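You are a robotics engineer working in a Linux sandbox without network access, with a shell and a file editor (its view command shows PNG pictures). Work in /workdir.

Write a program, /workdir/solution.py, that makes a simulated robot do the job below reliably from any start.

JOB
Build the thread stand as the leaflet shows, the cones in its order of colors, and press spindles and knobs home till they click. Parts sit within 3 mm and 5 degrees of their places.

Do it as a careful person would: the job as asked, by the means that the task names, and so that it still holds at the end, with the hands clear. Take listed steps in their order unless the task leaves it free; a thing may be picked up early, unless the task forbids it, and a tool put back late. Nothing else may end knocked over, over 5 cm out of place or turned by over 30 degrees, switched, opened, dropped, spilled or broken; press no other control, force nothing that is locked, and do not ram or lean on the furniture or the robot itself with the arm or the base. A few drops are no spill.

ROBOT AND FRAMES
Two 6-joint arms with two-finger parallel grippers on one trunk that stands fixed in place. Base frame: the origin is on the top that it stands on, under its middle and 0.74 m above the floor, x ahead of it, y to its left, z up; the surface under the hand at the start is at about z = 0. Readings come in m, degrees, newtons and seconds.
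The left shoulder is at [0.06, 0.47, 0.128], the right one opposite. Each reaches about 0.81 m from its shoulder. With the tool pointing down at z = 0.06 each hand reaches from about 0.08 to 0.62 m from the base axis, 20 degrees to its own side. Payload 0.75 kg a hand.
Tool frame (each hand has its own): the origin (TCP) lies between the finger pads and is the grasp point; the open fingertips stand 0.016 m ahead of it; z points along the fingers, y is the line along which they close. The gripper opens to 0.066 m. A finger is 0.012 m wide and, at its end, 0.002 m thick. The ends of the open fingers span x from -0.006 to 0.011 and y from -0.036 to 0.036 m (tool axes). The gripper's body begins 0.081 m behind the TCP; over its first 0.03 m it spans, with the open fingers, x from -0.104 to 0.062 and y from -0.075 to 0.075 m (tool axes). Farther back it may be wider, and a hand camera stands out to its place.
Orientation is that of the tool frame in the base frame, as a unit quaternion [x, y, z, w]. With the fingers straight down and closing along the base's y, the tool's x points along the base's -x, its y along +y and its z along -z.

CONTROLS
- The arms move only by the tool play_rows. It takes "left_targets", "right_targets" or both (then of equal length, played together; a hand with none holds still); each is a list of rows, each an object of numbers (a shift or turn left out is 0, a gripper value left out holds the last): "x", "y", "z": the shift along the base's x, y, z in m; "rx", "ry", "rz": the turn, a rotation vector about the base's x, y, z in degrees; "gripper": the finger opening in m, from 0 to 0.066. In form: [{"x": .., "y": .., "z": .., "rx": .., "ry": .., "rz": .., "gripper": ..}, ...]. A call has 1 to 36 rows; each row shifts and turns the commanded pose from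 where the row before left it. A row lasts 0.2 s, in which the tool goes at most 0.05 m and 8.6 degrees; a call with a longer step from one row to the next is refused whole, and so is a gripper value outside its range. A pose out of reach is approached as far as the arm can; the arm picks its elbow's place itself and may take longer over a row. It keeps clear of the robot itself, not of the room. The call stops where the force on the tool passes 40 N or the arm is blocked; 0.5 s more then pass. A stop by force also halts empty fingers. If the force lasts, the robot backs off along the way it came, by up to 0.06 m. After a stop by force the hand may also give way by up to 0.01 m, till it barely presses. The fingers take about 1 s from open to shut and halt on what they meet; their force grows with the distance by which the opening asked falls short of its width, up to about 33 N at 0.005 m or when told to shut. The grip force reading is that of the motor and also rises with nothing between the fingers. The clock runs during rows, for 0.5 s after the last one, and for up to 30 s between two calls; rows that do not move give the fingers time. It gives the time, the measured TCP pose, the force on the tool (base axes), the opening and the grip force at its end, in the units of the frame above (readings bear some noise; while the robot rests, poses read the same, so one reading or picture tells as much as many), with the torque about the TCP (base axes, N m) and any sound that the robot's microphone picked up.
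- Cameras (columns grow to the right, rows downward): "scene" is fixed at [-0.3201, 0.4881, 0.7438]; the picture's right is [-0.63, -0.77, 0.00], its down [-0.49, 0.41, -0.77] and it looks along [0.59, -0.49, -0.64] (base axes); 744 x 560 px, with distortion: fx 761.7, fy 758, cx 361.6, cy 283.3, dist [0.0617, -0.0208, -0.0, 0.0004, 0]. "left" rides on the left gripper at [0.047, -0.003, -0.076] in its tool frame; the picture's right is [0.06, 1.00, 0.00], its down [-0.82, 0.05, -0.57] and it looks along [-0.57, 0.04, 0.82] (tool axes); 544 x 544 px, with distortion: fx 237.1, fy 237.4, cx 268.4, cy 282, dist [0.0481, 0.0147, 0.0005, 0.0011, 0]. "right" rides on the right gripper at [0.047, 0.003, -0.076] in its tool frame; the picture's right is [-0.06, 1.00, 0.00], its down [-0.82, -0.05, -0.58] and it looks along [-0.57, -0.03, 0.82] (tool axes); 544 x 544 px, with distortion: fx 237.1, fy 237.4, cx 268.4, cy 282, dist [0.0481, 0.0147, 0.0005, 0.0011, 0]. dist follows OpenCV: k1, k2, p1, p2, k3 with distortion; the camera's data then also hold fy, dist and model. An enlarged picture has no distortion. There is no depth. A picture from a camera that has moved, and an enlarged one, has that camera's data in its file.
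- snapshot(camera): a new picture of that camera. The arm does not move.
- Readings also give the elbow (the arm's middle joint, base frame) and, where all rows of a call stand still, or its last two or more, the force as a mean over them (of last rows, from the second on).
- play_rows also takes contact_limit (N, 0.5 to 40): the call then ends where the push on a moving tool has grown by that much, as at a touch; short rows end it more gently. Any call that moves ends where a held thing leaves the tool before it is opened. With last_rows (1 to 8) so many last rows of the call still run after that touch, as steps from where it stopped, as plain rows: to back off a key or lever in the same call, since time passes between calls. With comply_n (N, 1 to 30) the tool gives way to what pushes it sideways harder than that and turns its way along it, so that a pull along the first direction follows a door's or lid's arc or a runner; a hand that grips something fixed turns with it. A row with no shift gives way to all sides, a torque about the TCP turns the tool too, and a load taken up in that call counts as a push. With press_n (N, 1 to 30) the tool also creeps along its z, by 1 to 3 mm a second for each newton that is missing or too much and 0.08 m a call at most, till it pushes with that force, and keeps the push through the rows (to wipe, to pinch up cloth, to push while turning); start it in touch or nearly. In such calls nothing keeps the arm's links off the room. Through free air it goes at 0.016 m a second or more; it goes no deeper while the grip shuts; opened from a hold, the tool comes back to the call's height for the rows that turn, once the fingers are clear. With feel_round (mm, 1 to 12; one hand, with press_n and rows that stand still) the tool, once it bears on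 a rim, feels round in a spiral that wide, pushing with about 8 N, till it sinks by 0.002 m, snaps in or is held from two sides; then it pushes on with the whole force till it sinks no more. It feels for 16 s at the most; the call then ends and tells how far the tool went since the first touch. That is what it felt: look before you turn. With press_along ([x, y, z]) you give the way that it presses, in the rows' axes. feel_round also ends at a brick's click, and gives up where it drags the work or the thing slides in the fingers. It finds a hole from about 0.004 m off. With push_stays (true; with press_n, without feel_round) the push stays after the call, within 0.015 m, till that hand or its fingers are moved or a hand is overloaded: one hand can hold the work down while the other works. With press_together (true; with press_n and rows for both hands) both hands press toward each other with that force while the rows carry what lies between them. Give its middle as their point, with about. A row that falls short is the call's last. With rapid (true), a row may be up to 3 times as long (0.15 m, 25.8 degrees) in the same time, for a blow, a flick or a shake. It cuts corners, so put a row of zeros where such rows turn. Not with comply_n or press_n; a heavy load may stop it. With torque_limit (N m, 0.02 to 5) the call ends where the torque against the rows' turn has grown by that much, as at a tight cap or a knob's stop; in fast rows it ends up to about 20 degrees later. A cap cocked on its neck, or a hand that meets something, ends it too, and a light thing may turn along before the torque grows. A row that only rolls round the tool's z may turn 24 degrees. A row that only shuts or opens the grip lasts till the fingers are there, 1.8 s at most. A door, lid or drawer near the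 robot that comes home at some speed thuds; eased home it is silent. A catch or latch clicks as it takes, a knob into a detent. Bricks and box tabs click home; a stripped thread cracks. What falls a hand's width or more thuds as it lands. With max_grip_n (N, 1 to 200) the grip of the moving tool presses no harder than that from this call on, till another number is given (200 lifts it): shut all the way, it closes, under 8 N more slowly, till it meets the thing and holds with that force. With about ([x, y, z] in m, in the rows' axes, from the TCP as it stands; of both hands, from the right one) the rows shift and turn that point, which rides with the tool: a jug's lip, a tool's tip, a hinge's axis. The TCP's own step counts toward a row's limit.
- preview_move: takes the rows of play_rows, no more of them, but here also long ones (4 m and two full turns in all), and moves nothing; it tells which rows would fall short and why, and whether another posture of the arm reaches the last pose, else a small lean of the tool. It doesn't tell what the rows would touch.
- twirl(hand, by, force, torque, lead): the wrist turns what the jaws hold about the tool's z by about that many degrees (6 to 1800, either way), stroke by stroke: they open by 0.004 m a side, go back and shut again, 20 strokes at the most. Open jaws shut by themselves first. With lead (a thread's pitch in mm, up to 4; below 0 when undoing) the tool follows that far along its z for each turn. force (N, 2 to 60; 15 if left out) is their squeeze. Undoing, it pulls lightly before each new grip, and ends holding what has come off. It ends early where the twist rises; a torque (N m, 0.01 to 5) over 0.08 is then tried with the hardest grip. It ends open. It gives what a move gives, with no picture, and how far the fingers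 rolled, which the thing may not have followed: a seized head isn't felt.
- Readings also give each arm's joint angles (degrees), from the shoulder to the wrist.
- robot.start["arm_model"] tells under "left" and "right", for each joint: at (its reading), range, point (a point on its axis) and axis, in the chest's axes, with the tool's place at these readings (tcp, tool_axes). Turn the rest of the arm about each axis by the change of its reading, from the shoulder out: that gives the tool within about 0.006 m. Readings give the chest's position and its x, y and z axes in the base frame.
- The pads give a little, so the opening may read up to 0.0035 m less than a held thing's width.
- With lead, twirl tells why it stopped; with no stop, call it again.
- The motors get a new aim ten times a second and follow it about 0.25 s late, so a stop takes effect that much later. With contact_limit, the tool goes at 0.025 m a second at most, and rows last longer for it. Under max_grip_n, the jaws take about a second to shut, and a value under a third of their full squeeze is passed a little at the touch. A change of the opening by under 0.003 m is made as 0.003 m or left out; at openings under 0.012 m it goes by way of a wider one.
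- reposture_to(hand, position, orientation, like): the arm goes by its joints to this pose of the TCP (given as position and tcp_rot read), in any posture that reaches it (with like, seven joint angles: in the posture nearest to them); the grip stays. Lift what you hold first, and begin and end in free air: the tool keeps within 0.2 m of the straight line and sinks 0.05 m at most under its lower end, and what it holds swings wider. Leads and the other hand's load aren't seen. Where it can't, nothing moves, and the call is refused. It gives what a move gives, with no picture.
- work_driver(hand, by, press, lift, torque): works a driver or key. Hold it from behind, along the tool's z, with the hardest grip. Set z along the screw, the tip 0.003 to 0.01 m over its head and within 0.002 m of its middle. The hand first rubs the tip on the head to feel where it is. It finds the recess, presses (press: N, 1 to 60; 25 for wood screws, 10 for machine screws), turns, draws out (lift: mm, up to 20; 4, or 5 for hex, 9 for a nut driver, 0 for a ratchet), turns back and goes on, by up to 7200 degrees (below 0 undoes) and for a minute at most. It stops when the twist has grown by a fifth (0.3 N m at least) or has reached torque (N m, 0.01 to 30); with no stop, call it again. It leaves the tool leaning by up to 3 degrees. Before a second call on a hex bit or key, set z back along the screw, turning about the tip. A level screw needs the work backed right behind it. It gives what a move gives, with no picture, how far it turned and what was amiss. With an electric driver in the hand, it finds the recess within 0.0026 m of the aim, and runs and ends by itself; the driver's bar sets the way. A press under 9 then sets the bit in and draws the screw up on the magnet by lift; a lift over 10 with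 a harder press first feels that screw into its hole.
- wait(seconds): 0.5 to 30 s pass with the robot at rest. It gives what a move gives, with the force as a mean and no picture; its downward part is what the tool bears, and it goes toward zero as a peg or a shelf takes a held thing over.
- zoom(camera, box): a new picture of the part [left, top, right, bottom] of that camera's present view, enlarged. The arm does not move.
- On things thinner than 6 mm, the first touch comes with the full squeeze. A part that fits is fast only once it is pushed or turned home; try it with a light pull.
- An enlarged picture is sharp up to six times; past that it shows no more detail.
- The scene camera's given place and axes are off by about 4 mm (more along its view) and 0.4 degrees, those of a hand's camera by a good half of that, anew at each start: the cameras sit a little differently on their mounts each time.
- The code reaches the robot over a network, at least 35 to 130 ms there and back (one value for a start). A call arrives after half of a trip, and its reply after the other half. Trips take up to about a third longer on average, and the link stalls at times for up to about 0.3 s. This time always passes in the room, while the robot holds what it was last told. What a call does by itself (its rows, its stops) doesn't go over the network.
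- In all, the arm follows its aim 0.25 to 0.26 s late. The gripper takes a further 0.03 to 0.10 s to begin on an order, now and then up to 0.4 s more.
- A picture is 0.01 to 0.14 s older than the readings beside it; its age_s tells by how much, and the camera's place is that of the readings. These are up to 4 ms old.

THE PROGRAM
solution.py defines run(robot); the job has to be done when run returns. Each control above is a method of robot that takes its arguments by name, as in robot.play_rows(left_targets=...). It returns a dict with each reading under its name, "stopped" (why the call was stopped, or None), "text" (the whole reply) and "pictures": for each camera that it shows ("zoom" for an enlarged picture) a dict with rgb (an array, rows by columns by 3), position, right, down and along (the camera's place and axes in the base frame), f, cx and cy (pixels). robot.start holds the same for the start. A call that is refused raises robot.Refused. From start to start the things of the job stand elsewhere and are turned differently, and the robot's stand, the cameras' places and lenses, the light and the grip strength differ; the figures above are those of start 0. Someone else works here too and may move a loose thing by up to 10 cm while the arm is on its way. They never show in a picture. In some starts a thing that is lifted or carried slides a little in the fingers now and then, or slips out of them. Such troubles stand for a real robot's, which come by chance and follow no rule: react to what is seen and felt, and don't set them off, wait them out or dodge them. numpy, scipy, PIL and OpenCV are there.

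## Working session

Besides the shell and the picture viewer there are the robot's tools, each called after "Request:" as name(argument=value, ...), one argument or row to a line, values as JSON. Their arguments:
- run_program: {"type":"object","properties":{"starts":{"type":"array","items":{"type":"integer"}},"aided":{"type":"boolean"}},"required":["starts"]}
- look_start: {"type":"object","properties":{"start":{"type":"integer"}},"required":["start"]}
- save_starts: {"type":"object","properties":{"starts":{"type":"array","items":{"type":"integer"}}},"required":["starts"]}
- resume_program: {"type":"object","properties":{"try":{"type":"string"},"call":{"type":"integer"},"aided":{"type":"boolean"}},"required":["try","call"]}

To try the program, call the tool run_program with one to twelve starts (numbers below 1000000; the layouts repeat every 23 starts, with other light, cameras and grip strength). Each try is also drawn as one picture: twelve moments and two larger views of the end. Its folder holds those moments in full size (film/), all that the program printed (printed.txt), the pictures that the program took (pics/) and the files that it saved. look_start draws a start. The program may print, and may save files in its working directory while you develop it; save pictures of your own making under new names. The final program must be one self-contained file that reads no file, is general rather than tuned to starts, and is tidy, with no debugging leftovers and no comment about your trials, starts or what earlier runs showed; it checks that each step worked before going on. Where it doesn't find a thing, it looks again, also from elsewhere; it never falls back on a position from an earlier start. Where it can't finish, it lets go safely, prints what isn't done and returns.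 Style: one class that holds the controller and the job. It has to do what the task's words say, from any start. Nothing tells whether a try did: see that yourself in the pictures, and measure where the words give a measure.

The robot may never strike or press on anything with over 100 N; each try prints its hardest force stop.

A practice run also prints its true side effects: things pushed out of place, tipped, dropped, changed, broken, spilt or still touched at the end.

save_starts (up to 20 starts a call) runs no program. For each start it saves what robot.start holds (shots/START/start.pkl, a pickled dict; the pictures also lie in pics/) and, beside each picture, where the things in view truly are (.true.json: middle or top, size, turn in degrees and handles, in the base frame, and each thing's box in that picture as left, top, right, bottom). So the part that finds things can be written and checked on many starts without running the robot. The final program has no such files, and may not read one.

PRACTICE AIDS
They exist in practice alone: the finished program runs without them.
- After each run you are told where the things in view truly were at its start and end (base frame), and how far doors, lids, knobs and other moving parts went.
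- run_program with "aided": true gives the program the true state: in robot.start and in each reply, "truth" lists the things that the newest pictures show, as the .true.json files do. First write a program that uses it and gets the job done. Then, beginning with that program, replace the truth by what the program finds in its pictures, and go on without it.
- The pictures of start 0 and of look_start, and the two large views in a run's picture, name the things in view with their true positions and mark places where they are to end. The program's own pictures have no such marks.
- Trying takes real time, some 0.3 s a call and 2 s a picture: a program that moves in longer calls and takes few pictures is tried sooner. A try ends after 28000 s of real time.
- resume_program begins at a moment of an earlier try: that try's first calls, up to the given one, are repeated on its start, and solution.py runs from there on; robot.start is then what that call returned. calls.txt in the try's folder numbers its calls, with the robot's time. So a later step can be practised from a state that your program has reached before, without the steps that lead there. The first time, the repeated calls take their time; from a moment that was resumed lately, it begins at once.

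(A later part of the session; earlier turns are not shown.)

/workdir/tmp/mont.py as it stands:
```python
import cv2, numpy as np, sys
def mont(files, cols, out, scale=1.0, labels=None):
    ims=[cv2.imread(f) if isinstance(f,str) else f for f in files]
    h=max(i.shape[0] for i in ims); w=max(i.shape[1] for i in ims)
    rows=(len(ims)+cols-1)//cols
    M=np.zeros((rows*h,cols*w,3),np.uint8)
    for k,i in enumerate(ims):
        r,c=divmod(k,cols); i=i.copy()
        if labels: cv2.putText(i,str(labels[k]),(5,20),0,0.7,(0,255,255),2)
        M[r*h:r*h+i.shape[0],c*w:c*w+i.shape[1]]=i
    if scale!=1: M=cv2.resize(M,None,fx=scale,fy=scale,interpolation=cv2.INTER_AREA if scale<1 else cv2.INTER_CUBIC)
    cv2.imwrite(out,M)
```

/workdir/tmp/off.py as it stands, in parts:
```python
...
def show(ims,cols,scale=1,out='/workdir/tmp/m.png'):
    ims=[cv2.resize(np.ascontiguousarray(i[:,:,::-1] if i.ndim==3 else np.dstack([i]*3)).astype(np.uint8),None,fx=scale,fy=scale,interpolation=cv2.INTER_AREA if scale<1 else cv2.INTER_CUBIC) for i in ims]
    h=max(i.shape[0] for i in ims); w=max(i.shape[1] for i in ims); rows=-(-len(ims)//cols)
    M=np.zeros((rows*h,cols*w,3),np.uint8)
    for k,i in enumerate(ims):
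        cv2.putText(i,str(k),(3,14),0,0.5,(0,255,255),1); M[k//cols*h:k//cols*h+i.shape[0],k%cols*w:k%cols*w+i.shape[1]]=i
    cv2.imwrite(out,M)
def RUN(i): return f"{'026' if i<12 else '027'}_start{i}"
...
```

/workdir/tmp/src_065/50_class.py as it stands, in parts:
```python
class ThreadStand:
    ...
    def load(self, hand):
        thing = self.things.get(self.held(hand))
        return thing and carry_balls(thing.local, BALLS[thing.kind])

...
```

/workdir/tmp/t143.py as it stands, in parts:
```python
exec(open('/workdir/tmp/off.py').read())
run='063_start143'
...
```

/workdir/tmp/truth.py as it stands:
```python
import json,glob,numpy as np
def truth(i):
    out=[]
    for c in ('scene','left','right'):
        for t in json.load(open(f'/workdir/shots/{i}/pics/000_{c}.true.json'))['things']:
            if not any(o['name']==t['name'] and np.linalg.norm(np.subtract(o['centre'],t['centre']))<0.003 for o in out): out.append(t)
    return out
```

Request:
run_program(
  starts=[145,146,147,148,149,150,151,152,153,154,155,156],
)

```text
start 145: the program ran to its end; ended at 1049 s after 701 calls; force stops 0; side effects: none; picture: runs/065_start145/film.png
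truly, at the start (base frame, m): thread stand base middle [0.291, 0.007, 0.011], turned -90.0 degrees; felt pad middle [0.362, -0.373, 0.005], turned -107.0 degrees; embroidery cone middle [0.36, 0.234, 0.035], turned 42.0 degrees; felt pad middle [0.237, -0.401, 0.005], turned 87.0 degrees; embroidery cone middle [0.125, -0.076, 0.035], turned -173.0 degrees; felt pad middle [0.154, -0.151, 0.005], turned -91.0 degrees; embroidery cone middle [0.521, -0.311, 0.035], turned 13.0 degrees; felt pad middle [0.302, -0.268, 0.005], turned 96.0 degrees; embroidery cone middle [0.449, -0.211, 0.035], turned 179.0 degrees; thread guide bar middle [0.465, 0.082, 0.017], turned -94.0 degrees; guide post middle [0.193, 0.276, 0.091], turned -123.0 degrees; guide post middle [0.144, 0.2, 0.091], turned -123.0 degrees; spindle middle [0.156, 0.3, 0.053], turned -123.0 degrees; spindle middle [0.131, 0.262, 0.053], turned -123.0 degrees; spindle middle [0.107, 0.224, 0.053], turned -123.0 degrees; spindle middle [0.168, 0.238, 0.053], turned -123.0 degrees
truly, at the end (base frame, m): thread stand base middle [0.291, 0.007, 0.011], turned -90.0 degrees; felt pad middle [0.297, 0.038, 0.026], turned 147.0 degrees; embroidery cone middle [0.296, 0.1, 0.066], turned 12.0 degrees; felt pad middle [0.297, -0.086, 0.026], turned 125.0 degrees; embroidery cone middle [0.297, 0.037, 0.066], turned -154.0 degrees; felt pad middle [0.297, 0.1, 0.026], turned -43.0 degrees; embroidery cone middle [0.297, -0.023, 0.066], turned 68.0 degrees; felt pad middle [0.297, -0.024, 0.026], turned 168.0 degrees; embroidery cone middle [0.297, -0.087, 0.066], turned -150.0 degrees; thread guide bar middle [0.297, 0.007, 0.161], turned -90.0 degrees; guide post middle [0.297, 0.155, 0.092], turned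 -116.0 degrees; guide post middle [0.298, -0.141, 0.092], turned -141.0 degrees; spindle middle [0.297, -0.086, 0.054], turned -124.0 degrees; spindle middle [0.297, 0.038, 0.054], turned -145.0 degrees; spindle middle [0.297, -0.024, 0.054], turned -169.0 degrees; spindle middle [0.297, 0.1, 0.054], turned -89.0 degrees
The thread stand is built.

start 146: the program ran to its end; ended at 1170 s after 718 calls; force stops 0; side effects: none; picture: runs/065_start146/film.png
truly, at the start (base frame, m): thread stand base middle [0.252, 0.025, 0.011], turned -87.0 degrees; felt pad middle [0.344, -0.27, 0.005], turned -165.0 degrees; embroidery cone middle [0.106, 0.072, 0.035], turned 88.0 degrees; felt pad middle [0.504, -0.338, 0.005], turned 83.0 degrees; embroidery cone middle [0.343, 0.155, 0.035], turned -79.0 degrees; felt pad middle [0.372, 0.027, 0.005], turned -57.0 degrees; embroidery cone middle [0.459, -0.246, 0.035], turned 74.0 degrees; felt pad middle [0.431, -0.419, 0.005], turned 171.0 degrees; embroidery cone middle [0.44, 0.243, 0.035], turned -170.0 degrees; thread guide bar middle [0.47, -0.021, 0.017], turned -88.0 degrees; guide post middle [0.267, 0.389, 0.091], turned -78.0 degrees; guide post middle [0.286, 0.301, 0.091], turned -78.0 degrees; spindle middle [0.224, 0.38, 0.053], turned -78.0 degrees; spindle middle [0.233, 0.336, 0.053], turned -78.0 degrees; spindle middle [0.243, 0.292, 0.053], turned -78.0 degrees; spindle middle [0.276, 0.345, 0.053], turned -78.0 degrees
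truly, at the end (base frame, m): thread stand base middle [0.252, 0.025, 0.011], turned -87.0 degrees; felt pad middle [0.256, 0.055, 0.026], turned 109.0 degrees; embroidery cone middle [0.253, 0.118, 0.066], turned 132.0 degrees; felt pad middle [0.259, -0.006, 0.026], turned -174.0 degrees; embroidery cone middle [0.256, 0.055, 0.066], turned -96.0 degrees; felt pad middle [0.253, 0.118, 0.026], turned -63.0 degrees; embroidery cone middle [0.26, -0.006, 0.066], turned 117.0 degrees; felt pad middle [0.262, -0.069, 0.026], turned -131.0 degrees; embroidery cone middle [0.263, -0.068, 0.066], turned 149.0 degrees; thread guide bar middle [0.258, 0.024, 0.161], turned -87.0 degrees; guide post middle [0.25, 0.172, 0.092], turned -105.0 degrees; guide post middle [0.265, -0.123, 0.092], turned -117.0 degrees; spindle middle [0.262, -0.068, 0.054], turned -123.0 degrees; spindle middle [0.259, -0.006, 0.054], turned -141.0 degrees; spindle middle [0.256, 0.056, 0.054], turned -155.0 degrees; spindle middle [0.253, 0.118, 0.054], turned -29.0 degrees
The thread stand is built.

start 147: the program ran to its end; ended at 1278 s after 757 calls; force stops 1, the hardest at 42 N; side effects: none; picture: runs/065_start147/film.png
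truly, at the start (base frame, m): thread stand base middle [0.2, 0.039, 0.011], turned -83.0 degrees; felt pad middle [0.293, -0.358, 0.005], turned 125.0 degrees; embroidery cone middle [0.445, -0.245, 0.035], turned 67.0 degrees; felt pad middle [0.21, -0.324, 0.005], turned 123.0 degrees; embroidery cone middle [0.302, 0.104, 0.035], turned -87.0 degrees; felt pad middle [0.337, -0.189, 0.005], turned -112.0 degrees; embroidery cone middle [0.095, -0.213, 0.035], turned -19.0 degrees; felt pad middle [0.068, -0.316, 0.005], turned 53.0 degrees; embroidery cone middle [0.196, -0.202, 0.035], turned -120.0 degrees; thread guide bar middle [0.387, 0.087, 0.017], turned -81.0 degrees; guide post middle [0.222, 0.367, 0.091], turned -104.0 degrees; guide post middle [0.201, 0.28, 0.091], turned -104.0 degrees; spindle middle [0.18, 0.377, 0.053], turned -104.0 degrees; spindle middle [0.169, 0.334, 0.053], turned -104.0 degrees; spindle middle [0.158, 0.29, 0.053], turned -104.0 degrees; spindle middle [0.212, 0.323, 0.053], turned -104.0 degrees
truly, at the end (base frame, m): thread stand base middle [0.2, 0.039, 0.011], turned -83.0 degrees; felt pad middle [0.21, 0.009, 0.026], turned -134.0 degrees; embroidery cone middle [0.195, 0.132, 0.066], turned 165.0 degrees; felt pad middle [0.202, 0.071, 0.026], turned 55.0 degrees; embroidery cone middle [0.203, 0.072, 0.066], turned -98.0 degrees; felt pad middle [0.195, 0.132, 0.026], turned 164.0 degrees; embroidery cone middle [0.21, 0.01, 0.066], turned -29.0 degrees; felt pad middle [0.218, -0.052, 0.026], turned 40.0 degrees; embroidery cone middle [0.217, -0.053, 0.066], turned -119.0 degrees; thread guide bar middle [0.206, 0.04, 0.161], turned -83.0 degrees; guide post middle [0.188, 0.187, 0.092], turned -138.0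 degrees; guide post middle [0.224, -0.107, 0.092], turned -115.0 degrees; spindle middle [0.21, 0.009, 0.054], turned -162.0 degrees; spindle middle [0.202, 0.071, 0.054], turned 12.0 degrees; spindle middle [0.217, -0.052, 0.054], turned -169.0 degrees; spindle middle [0.195, 0.132, 0.054], turned -97.0 degrees
Trying again: the pad 2 is not seen where it was.
Trying again: the pad 2 is not seen where it was.
The thread stand is built.

start 148: the program ran to its end; ended at 1169 s after 737 calls; force stops 0; side effects: none; picture: runs/065_start148/film.png
truly, at the start (base frame, m): thread stand base middle [0.274, 0.0, 0.011], turned -90.0 degrees; felt pad middle [0.086, -0.077, 0.005], turned -178.0 degrees; embroidery cone middle [0.427, -0.223, 0.035], turned -54.0 degrees; felt pad middle [0.346, -0.23, 0.005], turned 27.0 degrees; embroidery cone middle [0.379, 0.067, 0.035], turned 156.0 degrees; felt pad middle [0.383, -0.138, 0.005], turned -80.0 degrees; embroidery cone middle [0.119, -0.001, 0.035], turned 53.0 degrees; felt pad middle [0.345, -0.326, 0.005], turned 108.0 degrees; embroidery cone middle [0.471, 0.257, 0.035], turned -22.0 degrees; thread guide bar middle [0.471, 0.005, 0.017], turned -93.0 degrees; guide post middle [0.201, 0.335, 0.091], turned -59.0 degrees; guide post middle [0.247, 0.258, 0.091], turned -59.0 degrees; spindle middle [0.163, 0.313, 0.053], turned -59.0 degrees; spindle middle [0.186, 0.274, 0.053], turned -59.0 degrees; spindle middle [0.209, 0.235, 0.053], turned -59.0 degrees; spindle middle [0.224, 0.297, 0.053], turned -59.0 degrees
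truly, at the end (base frame, m): thread stand base middle [0.274, 0.0, 0.011], turned -90.0 degrees; felt pad middle [0.279, 0.093, 0.026], turned -159.0 degrees; embroidery cone middle [0.28, 0.093, 0.066], turned 37.0 degrees; felt pad middle [0.28, -0.031, 0.026], turned 42.0 degrees; embroidery cone middle [0.281, 0.032, 0.066], turned 139.0 degrees; felt pad middle [0.28, -0.093, 0.026], turned -51.0 degrees; embroidery cone middle [0.28, -0.031, 0.066], turned 130.0 degrees; felt pad middle [0.28, 0.031, 0.026], turned 28.0 degrees; embroidery cone middle [0.281, -0.094, 0.066], turned -102.0 degrees; thread guide bar middle [0.28, 0.0, 0.161], turned -90.0 degrees; guide post middle [0.28, -0.148, 0.092], turned -29.0 degrees; guide post middle [0.28, 0.148, 0.092], turned -65.0 degrees; spindle middle [0.28, -0.093, 0.054], turned -125.0 degrees; spindle middle [0.28, -0.031, 0.054], turned -154.0 degrees; spindle middle [0.28, 0.031, 0.054], turned -154.0 degrees; spindle middle [0.28, 0.093, 0.054], turned -89.0 degrees
The thread stand is built.

start 149: the program ran to its end; ended at 1061 s after 687 calls; force stops 0; side effects: none; picture: runs/065_start149/film.png
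truly, at the start (base frame, m): thread stand base middle [0.245, -0.002, 0.011], turned -90.0 degrees; embroidery cone middle [0.357, 0.023, 0.035], turned -89.0 degrees; felt pad middle [0.513, -0.348, 0.005], turned 0.0 degrees; embroidery cone middle [0.395, 0.159, 0.035], turned 159.0 degrees; felt pad middle [0.353, -0.124, 0.005], turned 164.0 degrees; embroidery cone middle [0.357, -0.213, 0.035], turned 62.0 degrees; felt pad middle [0.322, -0.331, 0.005], turned 10.0 degrees; embroidery cone middle [0.447, 0.313, 0.035], turned 78.0 degrees; thread guide bar middle [0.484, -0.015, 0.017], turned -91.0 degrees; guide post middle [0.225, 0.391, 0.091], turned -69.0 degrees; guide post middle [0.257, 0.307, 0.091], turned -69.0 degrees; spindle middle [0.184, 0.376, 0.053], turned -69.0 degrees; spindle middle [0.2, 0.333, 0.053], turned -69.0 degrees; spindle middle [0.216, 0.291, 0.053], turned -69.0 degrees; spindle middle [0.241, 0.349, 0.053], turned -69.0 degrees; post knob middle [0.405, -0.034, 0.01], turned 6.0 degrees
truly, at the end (base frame, m): thread stand base middle [0.245, -0.002, 0.011], turned -90.0 degrees; embroidery cone middle [0.251, 0.092, 0.066], turned -95.0 degrees; embroidery cone middle [0.252, 0.03, 0.066], turned 105.0 degrees; felt pad middle [0.252, -0.095, 0.026], turned 145.0 degrees; embroidery cone middle [0.251, -0.034, 0.066], turned 93.0 degrees; felt pad middle [0.251, -0.034, 0.026], turned 40.0 degrees; embroidery cone middle [0.251, -0.094, 0.066], turned -10.0 degrees; thread guide bar middle [0.251, -0.002, 0.161], turned -90.0 degrees; guide post middle [0.251, 0.146, 0.092], turned -112.0 degrees; guide post middle [0.251, -0.15, 0.092], turned -160.0 degrees; spindle middle [0.251, -0.033, 0.054], turned -153.0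 degrees; spindle middle [0.251, 0.029, 0.054], turned -9.0 degrees; spindle middle [0.251, -0.095, 0.054], turned 165.0 degrees; spindle middle [0.251, 0.091, 0.054], turned -37.0 degrees; post knob middle [0.251, 0.146, 0.175], turned -34.0 degrees; post knob middle [0.251, -0.15, 0.175], turned 61.0 degrees
Trying again: the pad 4 is not seen where it was.
Trying again: the pad 3 is not seen where it was.
The thread stand is built.

start 150: the program ran to its end; ended at 1118 s after 687 calls; force stops 0; side effects: none; picture: runs/065_start150/film.png
truly, at the start (base frame, m): thread stand base middle [0.265, -0.003, 0.011], turned -91.0 degrees; felt pad middle [0.376, -0.146, 0.005], turned 152.0 degrees; embroidery cone middle [0.391, -0.049, 0.035], turned -3.0 degrees; felt pad middle [0.443, -0.356, 0.005], turned -109.0 degrees; embroidery cone middle [0.02, 0.134, 0.035], turned 65.0 degrees; felt pad middle [0.324, -0.443, 0.005], turned -127.0 degrees; embroidery cone middle [0.287, -0.238, 0.035], turned -127.0 degrees; felt pad middle [0.243, -0.375, 0.005], turned -83.0 degrees; embroidery cone middle [0.38, 0.243, 0.035], turned -19.0 degrees; thread guide bar middle [0.465, 0.064, 0.017], turned -89.0 degrees; guide post middle [0.304, 0.326, 0.091], turned -92.0 degrees; guide post middle [0.301, 0.236, 0.091], turned -92.0 degrees; spindle middle [0.26, 0.327, 0.053], turned -92.0 degrees; spindle middle [0.259, 0.282, 0.053], turned -92.0 degrees; spindle middle [0.257, 0.238, 0.053], turned -92.0 degrees; spindle middle [0.303, 0.281, 0.053], turned -92.0 degrees
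truly, at the end (base frame, m): thread stand base middle [0.265, -0.003, 0.011], turned -91.0 degrees; felt pad middle [0.271, 0.028, 0.026], turned 50.0 degrees; embroidery cone middle [0.272, 0.09, 0.066], turned 3.0 degrees; felt pad middle [0.27, -0.035, 0.026], turned -55.0 degrees; embroidery cone middle [0.271, 0.028, 0.066], turned -74.0 degrees; felt pad middle [0.27, -0.096, 0.026], turned -62.0 degrees; embroidery cone middle [0.271, -0.034, 0.066], turned -123.0 degrees; felt pad middle [0.272, 0.09, 0.026], turned 165.0 degrees; embroidery cone middle [0.27, -0.096, 0.066], turned 24.0 degrees; thread guide bar middle [0.271, -0.003, 0.161], turned -91.0 degrees; guide post middle [0.269, -0.152, 0.092], turned -123.0 degrees; guide post middle [0.273, 0.145, 0.092], turned -99.0 degrees; spindle middle [0.27, -0.096, 0.054], turned -123.0 degrees; spindle middle [0.271, 0.028, 0.054], turned -164.0 degrees; spindle middle [0.271, -0.034, 0.054], turned -159.0 degrees; spindle middle [0.272, 0.09, 0.054], turned -89.0 degrees
Trying again: the red cone is not seen where it was.
The thread stand is built.

start 151: the program ran to its end; ended at 1179 s after 750 calls; force stops 0; side effects: none; picture: runs/065_start151/film.png
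truly, at the start (base frame, m): thread stand base middle [0.239, 0.01, 0.011], turned -71.0 degrees; felt pad middle [0.184, -0.307, 0.005], turned -99.0 degrees; embroidery cone middle [0.156, -0.213, 0.035], turned -40.0 degrees; felt pad middle [0.416, -0.378, 0.005], turned -169.0 degrees; embroidery cone middle [0.129, 0.246, 0.035], turned 100.0 degrees; felt pad middle [0.276, -0.369, 0.005], turned -13.0 degrees; embroidery cone middle [0.455, -0.206, 0.035], turned -40.0 degrees; felt pad middle [0.313, -0.231, 0.005], turned -161.0 degrees; embroidery cone middle [0.383, 0.178, 0.035], turned 167.0 degrees; thread guide bar middle [0.463, 0.03, 0.017], turned -96.0 degrees; guide post middle [0.292, 0.378, 0.091], turned -78.0 degrees; guide post middle [0.312, 0.29, 0.091], turned -78.0 degrees; spindle middle [0.249, 0.369, 0.053], turned -78.0 degrees; spindle middle [0.259, 0.325, 0.053], turned -78.0 degrees; spindle middle [0.269, 0.281, 0.053], turned -78.0 degrees; spindle middle [0.302, 0.334, 0.053], turned -78.0 degrees
truly, at the end (base frame, m): thread stand base middle [0.239, 0.01, 0.011], turned -71.0 degrees; felt pad middle [0.276, -0.076, 0.026], turned -92.0 degrees; embroidery cone middle [0.215, 0.101, 0.066], turned -27.0 degrees; felt pad middle [0.215, 0.1, 0.026], turned 74.0 degrees; embroidery cone middle [0.234, 0.041, 0.066], turned 102.0 degrees; felt pad middle [0.235, 0.041, 0.026], turned -85.0 degrees; embroidery cone middle [0.256, -0.017, 0.066], turned 9.0 degrees; felt pad middle [0.255, -0.017, 0.026], turned -123.0 degrees; embroidery cone middle [0.275, -0.076, 0.066], turned 145.0 degrees; thread guide bar middle [0.245, 0.012, 0.161], turned -71.0 degrees; guide post middle [0.197, 0.152, 0.092], turned -125.0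 degrees; guide post middle [0.293, -0.128, 0.092], turned -110.0 degrees; spindle middle [0.275, -0.076, 0.054], turned -120.0 degrees; spindle middle [0.255, -0.017, 0.054], turned -160.0 degrees; spindle middle [0.235, 0.041, 0.054], turned -155.0 degrees; spindle middle [0.215, 0.1, 0.054], turned -100.0 degrees
Trying again: the post 1 did not go in.
The thread stand is built.

start 152: the program ran to its end; ended at 1154 s after 734 calls; force stops 0; side effects: none; picture: runs/065_start152/film.png
truly, at the start (base frame, m): thread stand base middle [0.233, 0.083, 0.011], turned -91.0 degrees; felt pad middle [0.231, -0.324, 0.005], turned -5.0 degrees; embroidery cone middle [0.106, -0.116, 0.035], turned 159.0 degrees; felt pad middle [0.28, -0.24, 0.005], turned -56.0 degrees; embroidery cone middle [0.376, 0.289, 0.035], turned -169.0 degrees; felt pad middle [0.318, -0.16, 0.005], turned 99.0 degrees; embroidery cone middle [0.442, -0.272, 0.035], turned -68.0 degrees; felt pad middle [0.017, -0.148, 0.005], turned -160.0 degrees; embroidery cone middle [0.351, 0.106, 0.035], turned -174.0 degrees; thread guide bar middle [0.437, 0.038, 0.017], turned -88.0 degrees; guide post middle [0.27, 0.43, 0.091], turned -93.0 degrees; guide post middle [0.265, 0.34, 0.091], turned -93.0 degrees; spindle middle [0.226, 0.433, 0.053], turned -93.0 degrees; spindle middle [0.224, 0.388, 0.053], turned -93.0 degrees; spindle middle [0.221, 0.343, 0.053], turned -93.0 degrees; spindle middle [0.268, 0.385, 0.053], turned -93.0 degrees
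truly, at the end (base frame, m): thread stand base middle [0.233, 0.083, 0.011], turned -91.0 degrees; felt pad middle [0.238, -0.011, 0.026], turned 23.0 degrees; embroidery cone middle [0.241, 0.176, 0.066], turned -173.0 degrees; felt pad middle [0.239, 0.052, 0.026], turned -161.0 degrees; embroidery cone middle [0.24, 0.114, 0.066], turned 149.0 degrees; felt pad middle [0.239, 0.114, 0.026], turned 170.0 degrees; embroidery cone middle [0.238, 0.052, 0.066], turned -15.0 degrees; felt pad middle [0.241, 0.176, 0.026], turned -120.0 degrees; embroidery cone middle [0.237, -0.009, 0.066], turned 165.0 degrees; thread guide bar middle [0.239, 0.082, 0.161], turned -91.0 degrees; guide post middle [0.236, -0.065, 0.092], turned -149.0 degrees; guide post middle [0.242, 0.231, 0.092], turned -112.0 degrees; spindle middle [0.237, -0.01, 0.054], turned -149.0 degrees; spindle middle [0.24, 0.114, 0.054], turned -149.0 degrees; spindle middle [0.239, 0.052, 0.054], turned -154.0 degrees; spindle middle [0.241, 0.176, 0.054], turned -89.0 degrees
The thread stand is built.

start 153: the program ran to its end; ended at 1171 s after 738 calls; force stops 0; side effects: none; picture: runs/065_start153/film.png
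truly, at the start (base frame, m): thread stand base middle [0.265, 0.002, 0.011], turned -89.0 degrees; felt pad middle [0.152, -0.109, 0.005], turned -59.0 degrees; embroidery cone middle [0.227, -0.298, 0.035], turned -3.0 degrees; felt pad middle [0.439, -0.246, 0.005], turned 112.0 degrees; embroidery cone middle [0.366, 0.18, 0.035], turned 130.0 degrees; felt pad middle [0.391, -0.167, 0.005], turned 111.0 degrees; embroidery cone middle [0.367, 0.059, 0.035], turned 154.0 degrees; felt pad middle [0.376, -0.339, 0.005], turned 23.0 degrees; embroidery cone middle [0.287, 0.333, 0.035], turned -82.0 degrees; thread guide bar middle [0.459, -0.038, 0.017], turned -87.0 degrees; guide post middle [0.182, 0.355, 0.091], turned -69.0 degrees; guide post middle [0.214, 0.271, 0.091], turned -69.0 degrees; spindle middle [0.141, 0.339, 0.053], turned -69.0 degrees; spindle middle [0.157, 0.297, 0.053], turned -69.0 degrees; spindle middle [0.173, 0.255, 0.053], turned -69.0 degrees; spindle middle [0.198, 0.313, 0.053], turned -69.0 degrees
truly, at the end (base frame, m): thread stand base middle [0.265, 0.002, 0.011], turned -89.0 degrees; felt pad middle [0.269, 0.095, 0.026], turned -42.0 degrees; embroidery cone middle [0.268, 0.094, 0.066], turned -20.0 degrees; felt pad middle [0.272, -0.029, 0.026], turned 130.0 degrees; embroidery cone middle [0.271, 0.033, 0.066], turned 78.0 degrees; felt pad middle [0.273, -0.091, 0.026], turned 143.0 degrees; embroidery cone middle [0.272, -0.029, 0.066], turned 123.0 degrees; felt pad middle [0.271, 0.032, 0.026], turned -68.0 degrees; embroidery cone middle [0.273, -0.092, 0.066], turned -62.0 degrees; thread guide bar middle [0.271, 0.002, 0.161], turned -89.0 degrees; guide post middle [0.268, 0.15, 0.092], turned -73.0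 degrees; guide post middle [0.274, -0.146, 0.092], turned -157.0 degrees; spindle middle [0.272, -0.029, 0.054], turned -148.0 degrees; spindle middle [0.27, 0.033, 0.054], turned -15.0 degrees; spindle middle [0.273, -0.091, 0.054], turned 161.0 degrees; spindle middle [0.269, 0.095, 0.054], turned -86.0 degrees
The thread stand is built.

start 154: the program ran to its end; ended at 1203 s after 763 calls; force stops 0; side effects: none; picture: runs/065_start154/film.png
truly, at the start (base frame, m): thread stand base middle [0.271, 0.08, 0.011], turned 91.0 degrees; felt pad middle [0.48, -0.179, 0.005], turned -32.0 degrees; embroidery cone middle [0.391, 0.043, 0.035], turned -100.0 degrees; felt pad middle [0.09, -0.265, 0.005], turned 85.0 degrees; embroidery cone middle [0.369, 0.183, 0.035], turned -121.0 degrees; felt pad middle [0.35, -0.293, 0.005], turned -153.0 degrees; embroidery cone middle [0.337, -0.129, 0.035], turned -1.0 degrees; felt pad middle [0.264, -0.158, 0.005], turned 22.0 degrees; embroidery cone middle [0.044, 0.196, 0.035], turned -24.0 degrees; thread guide bar middle [0.453, 0.03, 0.017], turned -90.0 degrees; guide post middle [0.323, 0.381, 0.091], turned -107.0 degrees; guide post middle [0.297, 0.295, 0.091], turned -107.0 degrees; spindle middle [0.281, 0.394, 0.053], turned -107.0 degrees; spindle middle [0.268, 0.351, 0.053], turned -107.0 degrees; spindle middle [0.255, 0.308, 0.053], turned -107.0 degrees; spindle middle [0.31, 0.338, 0.053], turned -107.0 degrees
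truly, at the end (base frame, m): thread stand base middle [0.271, 0.08, 0.011], turned 91.0 degrees; felt pad middle [0.267, -0.013, 0.026], turned 49.0 degrees; embroidery cone middle [0.267, -0.013, 0.066], turned -115.0 degrees; embroidery cone middle [0.265, 0.049, 0.066], turned -125.0 degrees; felt pad middle [0.262, 0.173, 0.026], turned -75.0 degrees; embroidery cone middle [0.264, 0.11, 0.066], turned -29.0 degrees; felt pad middle [0.264, 0.111, 0.026], turned 112.0 degrees; embroidery cone middle [0.262, 0.172, 0.066], turned 7.0 degrees; thread guide bar middle [0.264, 0.08, 0.161], turned -89.0 degrees; guide post middle [0.261, 0.228, 0.092], turned -136.0 degrees; guide post middle [0.268, -0.068, 0.092], turned -138.0 degrees; spindle middle [0.267, -0.013, 0.054], turned -151.0 degrees; spindle middle [0.264, 0.111, 0.054], turned -155.0 degrees; spindle middle [0.265, 0.049, 0.054], turned -154.0 degrees; spindle middle [0.263, 0.173, 0.054], turned -88.0 degrees; post knob middle [0.268, -0.068, 0.175], turned 75.0 degrees
Trying again: the pad 3 is not seen where it was.
The thread stand is built.

start 155: the program ran to its end; ended at 1241 s after 778 calls; force stops 0; side effects: none; picture: runs/065_start155/film.png
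truly, at the start (base frame, m): thread stand base middle [0.275, 0.015, 0.011], turned 90.0 degrees; felt pad middle [0.392, -0.265, 0.005], turned -91.0 degrees; embroidery cone middle [0.417, 0.26, 0.035], turned -44.0 degrees; felt pad middle [0.155, -0.309, 0.005], turned 56.0 degrees; embroidery cone middle [0.306, 0.336, 0.035], turned -85.0 degrees; felt pad middle [0.296, -0.282, 0.005], turned 55.0 degrees; embroidery cone middle [0.37, -0.121, 0.035], turned 135.0 degrees; felt pad middle [0.31, -0.423, 0.005], turned -110.0 degrees; embroidery cone middle [0.405, 0.137, 0.035], turned 56.0 degrees; thread guide bar middle [0.465, 0.0, 0.017], turned -90.0 degrees; guide post middle [0.19, 0.354, 0.091], turned -95.0 degrees; guide post middle [0.183, 0.264, 0.091], turned -95.0 degrees; spindle middle [0.146, 0.357, 0.053], turned -95.0 degrees; spindle middle [0.143, 0.312, 0.053], turned -95.0 degrees; spindle middle [0.139, 0.268, 0.053], turned -95.0 degrees; spindle middle [0.187, 0.309, 0.053], turned -95.0 degrees
truly, at the end (base frame, m): thread stand base middle [0.275, 0.015, 0.011], turned 90.0 degrees; felt pad middle [0.268, -0.015, 0.026], turned -4.0 degrees; embroidery cone middle [0.268, -0.077, 0.066], turned -86.0 degrees; felt pad middle [0.269, -0.077, 0.026], turned 34.0 degrees; embroidery cone middle [0.268, -0.015, 0.066], turned -128.0 degrees; felt pad middle [0.269, 0.046, 0.026], turned -38.0 degrees; embroidery cone middle [0.269, 0.047, 0.066], turned 165.0 degrees; felt pad middle [0.269, 0.108, 0.026], turned -5.0 degrees; embroidery cone middle [0.27, 0.108, 0.066], turned 39.0 degrees; thread guide bar middle [0.269, 0.015, 0.161], turned -90.0 degrees; guide post middle [0.269, 0.163, 0.092], turned -102.0 degrees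; guide post middle [0.268, -0.133, 0.092], turned -101.0 degrees; spindle middle [0.269, 0.046, 0.054], turned -145.0 degrees; spindle middle [0.269, -0.016, 0.054], turned -157.0 degrees; spindle middle [0.268, -0.078, 0.054], turned 163.0 degrees; spindle middle [0.269, 0.108, 0.054], turned -90.0 degrees
Trying again: the pad 4 is not seen where it was.
The thread stand is built.

start 156: the program ran to its end; ended at 1054 s after 679 calls; force stops 0; side effects: none; picture: runs/065_start156/film.png
truly, at the start (base frame, m): thread stand base middle [0.224, -0.05, 0.011], turned -90.0 degrees; felt pad middle [0.195, -0.418, 0.005], turned 65.0 degrees; embroidery cone middle [0.035, 0.125, 0.035], turned 122.0 degrees; felt pad middle [0.199, -0.264, 0.005], turned -16.0 degrees; embroidery cone middle [0.411, 0.137, 0.035], turned -62.0 degrees; felt pad middle [0.393, -0.44, 0.005], turned -98.0 degrees; embroidery cone middle [0.047, -0.112, 0.035], turned 5.0 degrees; felt pad middle [0.336, -0.344, 0.005], turned 90.0 degrees; embroidery cone middle [0.306, -0.131, 0.035], turned 177.0 degrees; thread guide bar middle [0.408, -0.098, 0.017], turned -94.0 degrees; guide post middle [0.233, 0.334, 0.091], turned -101.0 degrees; guide post middle [0.216, 0.245, 0.091], turned -101.0 degrees; spindle middle [0.19, 0.342, 0.053], turned -101.0 degrees; spindle middle [0.181, 0.298, 0.053], turned -101.0 degrees; spindle middle [0.173, 0.254, 0.053], turned -101.0 degrees; spindle middle [0.225, 0.29, 0.053], turned -101.0 degrees
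truly, at the end (base frame, m): thread stand base middle [0.224, -0.05, 0.011], turned -90.0 degrees; felt pad middle [0.23, -0.142, 0.026], turned 145.0 degrees; embroidery cone middle [0.23, 0.044, 0.066], turned 128.0 degrees; felt pad middle [0.23, -0.081, 0.026], turned 2.0 degrees; embroidery cone middle [0.229, -0.019, 0.066], turned -90.0 degrees; felt pad middle [0.23, -0.019, 0.026], turned -32.0 degrees; embroidery cone middle [0.231, -0.081, 0.066], turned -13.0 degrees; felt pad middle [0.23, 0.043, 0.026], turned 1.0 degrees; embroidery cone middle [0.23, -0.142, 0.066], turned -165.0 degrees; thread guide bar middle [0.23, -0.05, 0.161], turned -90.0 degrees; guide post middle [0.23, 0.098, 0.092], turned -130.0 degrees; guide post middle [0.23, -0.198, 0.092], turned -142.0 degrees; spindle middle [0.23, -0.081, 0.054], turned -124.0 degrees; spindle middle [0.23, -0.143, 0.054], turned 153.0 degrees; spindle middle [0.23, 0.043, 0.054], turned -101.0 degrees; post knob middle [0.23, -0.198, 0.175], turned -13.0 degrees
The thread stand is built.
```

```bash
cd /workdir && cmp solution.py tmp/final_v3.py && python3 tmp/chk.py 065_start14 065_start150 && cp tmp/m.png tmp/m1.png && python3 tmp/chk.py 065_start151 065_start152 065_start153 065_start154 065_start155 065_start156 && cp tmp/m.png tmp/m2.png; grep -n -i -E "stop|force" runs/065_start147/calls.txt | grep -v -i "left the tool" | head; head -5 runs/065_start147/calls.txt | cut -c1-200
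```

```text
1 4.3 s play_rows
2 6.8 s play_rows
3 6.9 s zoom
4 9.2 s play_rows
5 9.4 s zoom
```

View /workdir/tmp/m1.png

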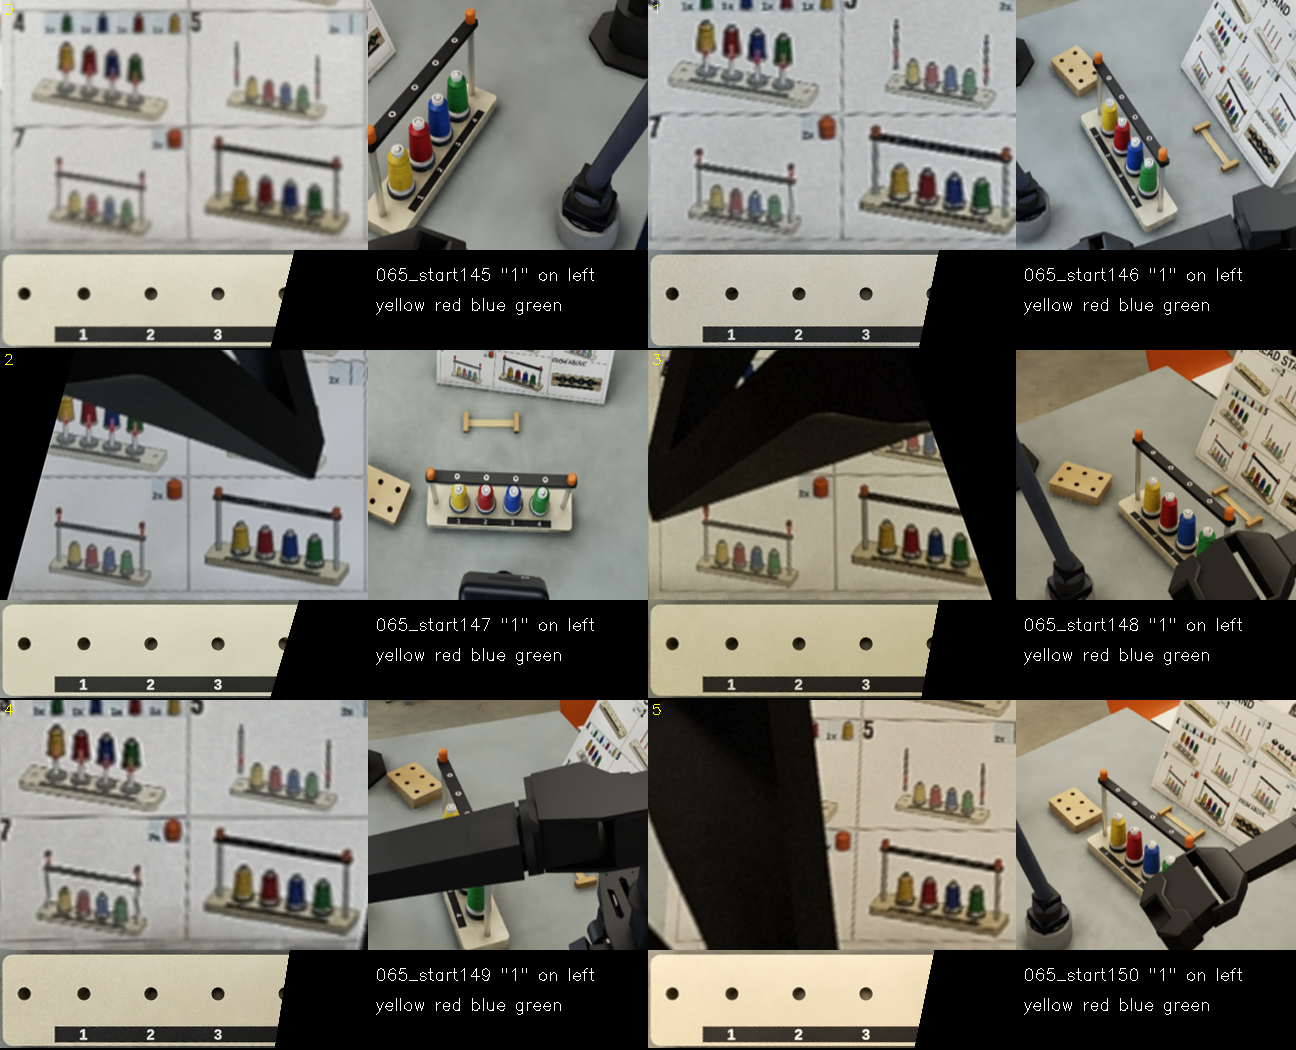

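View /workdir/tmp/m2.png

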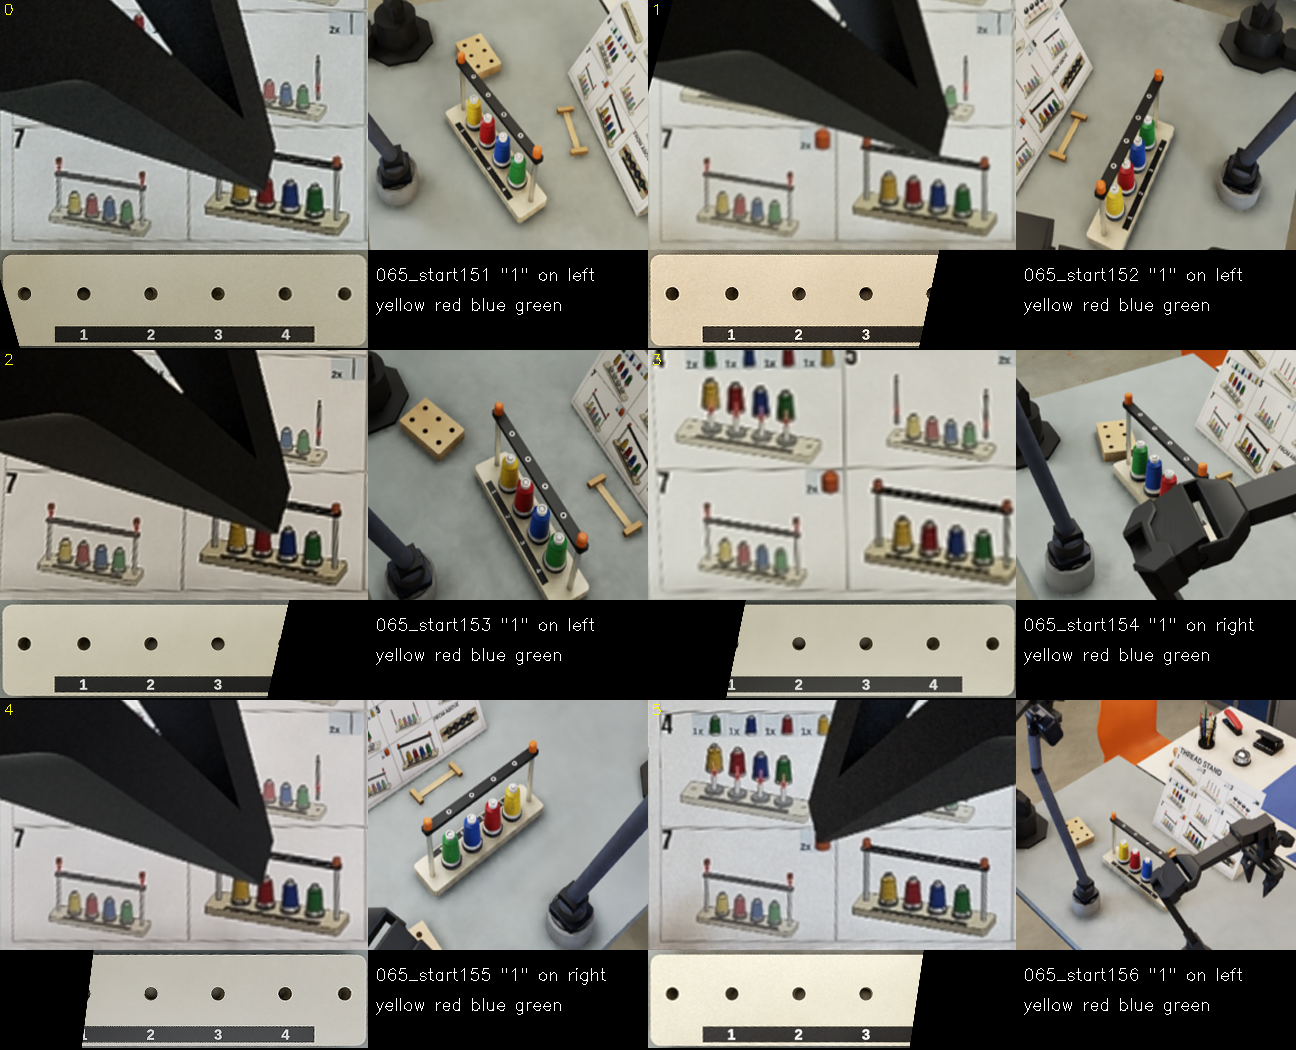

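```bash
cd /workdir && cat runs/065_start147/printed.txt; ls runs/065_start147 runs/065_start147/film; awk '{print $4}' runs/065_start147/calls.txt | sort | uniq -c; awk 'NF>4' runs/065_start147/calls.txt | head -20 | cut -c1-220; cat tmp/seq.py; cat tmp/searches.py
```

```text
Trying again: the pad 2 is not seen where it was.
Trying again: the pad 2 is not seen where it was.
The thread stand is built.
runs/065_start147:
calls.txt
film
film.png
pics
printed.txt
solution.py

runs/065_start147/film:
00_0s.png
01_42s.png
02_78s.png
03_126s.png
04_199s.png
05_297s.png
06_382s.png
07_539s.png
08_769s.png
09_996s.png
10_1110s.png
11_1278s.png
    513 play_rows
    244 zoom
# seq.py RUN:centre:before:after ... -> rows of pictures
import sys,glob,os,cv2,numpy as np
rows=[]
for a in sys.argv[1:]:
    r,c,b,n=a.split(':'); c,b,n=int(c),int(b),int(n)
    fs=sorted(glob.glob(f'/workdir/runs/{r}/pics/*_zoom.png'),key=lambda f:int(os.path.basename(f).split('_')[0]))
    num=[int(os.path.basename(f).split('_')[0]) for f in fs]; k=int(np.argmin(np.abs(np.array(num)-c)))
    ims=[]
    for j in range(k-b,k+n+1):
        im=cv2.resize(cv2.imread(fs[j]),(250,250),interpolation=cv2.INTER_AREA); cv2.putText(im,f'{r[-3:]} #{num[j]}',(3,16),0,0.55,(0,255,255),1); ims.append(im)
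    rows.append(np.hstack(ims))
w=max(r.shape[1] for r in rows)
cv2.imwrite('/workdir/tmp/m.png',np.vstack([np.pad(r,((0,0),(0,w-r.shape[1]),(0,0))) for r in rows]))
import sys,glob,json,os
for r in sorted(glob.glob(f'/workdir/runs/{sys.argv[1]}_start*')):
    fs=sorted(glob.glob(r+'/pics/*_zoom.json'),key=lambda f:int(os.path.basename(f).split('_')[0]))
    J=[json.load(open(f)) for f in fs]
    hi=[(int(os.path.basename(f).split('_')[0]),round(j['position'][2],3)) for f,j in zip(fs,J) if j['f']<275 and j['position'][2]>0.315]
    print(os.path.basename(r),len(fs),[h for h in hi if h[0]>42])
```

```bash
cd /workdir && cat > tmp/lastwide.py <<'EOF'
# lastwide.py RUN... : the last wide hand views of each try
exec(open('/workdir/tmp/off.py').read())
ims=[]
for r in sys.argv[1:]:
    files=sorted(glob.glob(f'/workdir/runs/{r}/pics/*_zoom.png'),key=lambda f:int(os.path.basename(f).split('_')[0]))
    wide=[f for f in files if json.load(open(f[:-4]+'.json'))['f']<260]
    for f in wide[-2:]:
        im=cv2.imread(f)[:,:,::-1].copy(); cv2.putText(im,r,(30,20),0,0.7,(255,255,0),2); ims.append(im)
show(ims,4,0.7)
EOF
python3 tmp/lastwide.py 065_start149 065_start154 065_start156 065_start150
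```

```text
(no output)
```

View /workdir/tmp/m.png

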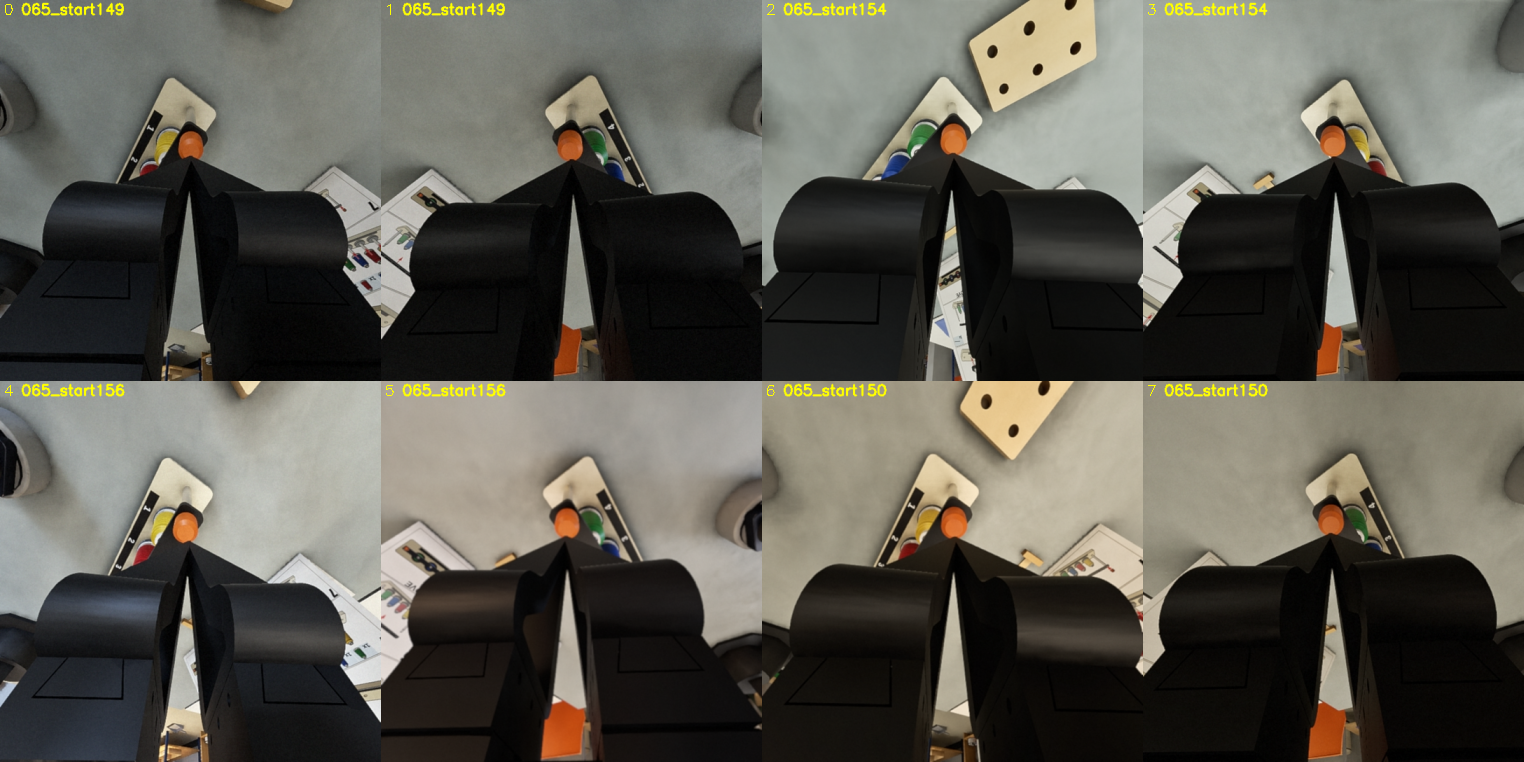

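```bash
cd /workdir && cat > tmp/sheet.py <<'EOF'
# sheet.py RUN from to : contact sheet of the pictures taken between two calls
import sys,glob,os,cv2,numpy as np
r,a,b=sys.argv[1],int(sys.argv[2]),int(sys.argv[3]); S=int(sys.argv[4]) if len(sys.argv)>4 else 130
calls=[l.split() for l in open(f'/workdir/runs/{r}/calls.txt')]; z=[int(c[0]) for c in calls if c[3]=='zoom']
fs=sorted(glob.glob(f'/workdir/runs/{r}/pics/*_zoom.png'),key=lambda f:int(os.path.basename(f).split('_')[0]))[-len(z):]
ims=[]
for c,f in zip(z,fs):
    if a<=c<=b:
        im=cv2.resize(cv2.imread(f),(S,S),interpolation=cv2.INTER_AREA); cv2.putText(im,str(c),(3,14),0,0.5,(0,255,255),1); ims.append(im)
n=1560//S; ims+=[0*ims[0]]*(-len(ims)%n)
cv2.imwrite('/workdir/tmp/m.png',np.vstack([np.hstack(ims[k:k+n]) for k in range(0,len(ims),n)]))
EOF
python3 tmp/sheet.py 065_start147 150 400; python3 - <<'EOF'
c=[l.split() for l in open('/workdir/runs/065_start147/calls.txt')]
t=[float(x[1]) for x in c]
seq=''
for k in range(1,len(c)):
    seq+= f' |{c[k][0]}z' if c[k][3]=='zoom' else f' {t[k]-t[k-1]:.1f}'
i=seq.find('|150z'); print(seq[seq.find('|14'):][:1500]); print('...'); print(seq[-500:])
EOF
```

```text
|141z 8.8 |143z |144z |145z 1.7 1.2 1.4 1.2 1.2 1.3 1.3 1.2 1.6 1.1 1.8 |157z 8.0 |159z |160z 6.3 |162z |163z 1.3 2.1 1.0 2.6 |168z 7.9 |170z |171z |172z 1.6 1.3 1.2 1.2 1.3 1.2 1.3 1.6 1.0 1.9 |183z 5.1 5.2 |186z |187z 1.9 1.2 1.3 1.2 1.2 1.1 1.0 1.0 1.1 1.2 2.0 4.6 5.7 |201z |202z 1.8 1.2 1.3 1.2 1.3 1.0 1.0 1.0 1.2 2.1 2.4 |214z |215z 1.9 1.2 1.2 1.1 1.0 1.0 1.0 1.1 1.2 2.1 2.4 |227z |228z 1.9 1.2 1.2 1.3 1.0 1.1 1.0 1.0 1.3 2.0 17.9 3.5 |241z |242z 2.3 |244z |245z 1.6 1.1 1.2 1.3 1.9 |251z 6.1 |253z |254z 2.5 1.7 1.4 1.6 |259z 21.8 5.8 |262z |263z 2.5 |265z |266z 3.2 |268z 18.8 4.3 |271z |272z 2.5 |274z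 |275z 1.3 1.7 1.2 1.2 1.3 1.1 1.2 2.4 |284z 5.2 |286z |287z 2.2 1.6 1.5 1.6 |292z 21.3 5.8 |295z |296z 2.5 |298z |299z 1.5 1.3 1.6 1.3 1.0 1.1 1.3 2.4 |308z 4.6 |310z |311z |312z 2.2 1.3 1.2 1.3 1.3 |318z 1.3 |320z 4.1 1.0 1.7 |324z 6.4 4.9 |327z |328z 5.0 |330z |331z 2.4 |333z |334z 1.2 1.3 1.6 2.0 1.2 1.2 2.4 |342z 6.3 |344z |345z |346z 2.2 1.2 1.3 1.2 1.2 1.3 1.2 1.3 1.2 1.2 1.4 1.2 1.2 |360z 1.5 |362z 4.0 1.1 1.6 |366z 5.5 |368z |369z 2.5 |371z |372z 1.3 1.7 1.7 1.3 1.2 2.4 |379z 6.3 |381z |382z |383z 2.1 1.2 1.3 1.2 1.2 1.2 1.2 1.3 |392z 1.4 |394z 4.1 1.4 1.7 |398z 5.8 |400z |401z 2.5 |403z |404z 1.3 1.6 1.3 1.2 1.2 1.3 0.8 1.2 1.2 1.1 1.0 0.5 1.2 2.5 |419z 6.1 |421z |422z |423z 2.1 1.3 1.4 1.2 1.2 1.3 1.2 |431z 1.6 |433z 1.5 |435z 3.9 1.0 1.7 |439z 3.9 |441z |442z 1.3 2.0 1.2 2.7 |447z 4.6 |449z |450z |451z 2.2 1.2 1.3 1.2 1.2 1.2 1.3 1.2 1.2 |461z 3.5 2.4 2.0 |465z 
...
0z 16.4 4.3 |653z |654z 2.3 |656z |657z 1.3 1.8 1.2 1.3 2.4 |663z 7.7 |665z |666z 2.3 1.6 1.4 1.8 |671z 10.5 5.8 |674z |675z 2.3 |677z |678z 1.3 1.3 1.8 1.3 1.2 2.4 |685z 5.4 |687z |688z |689z 2.0 1.2 1.3 1.2 1.2 |695z 1.2 |697z 1.5 1.0 1.8 |701z 6.0 7.2 |704z |705z 2.4 |707z |708z 1.3 1.8 1.2 2.4 |713z 5.1 |715z |716z |717z 1.9 1.2 1.2 1.3 1.2 1.4 |724z 1.3 |726z 1.7 1.0 1.9 |730z 4.8 4.5 |733z |734z 1.6 1.2 1.2 1.1 1.0 1.0 1.2 2.1 4.0 4.7 |745z |746z 1.8 1.3 1.2 1.0 1.0 1.0 1.3 2.0 1.7 4.1 1.6
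```

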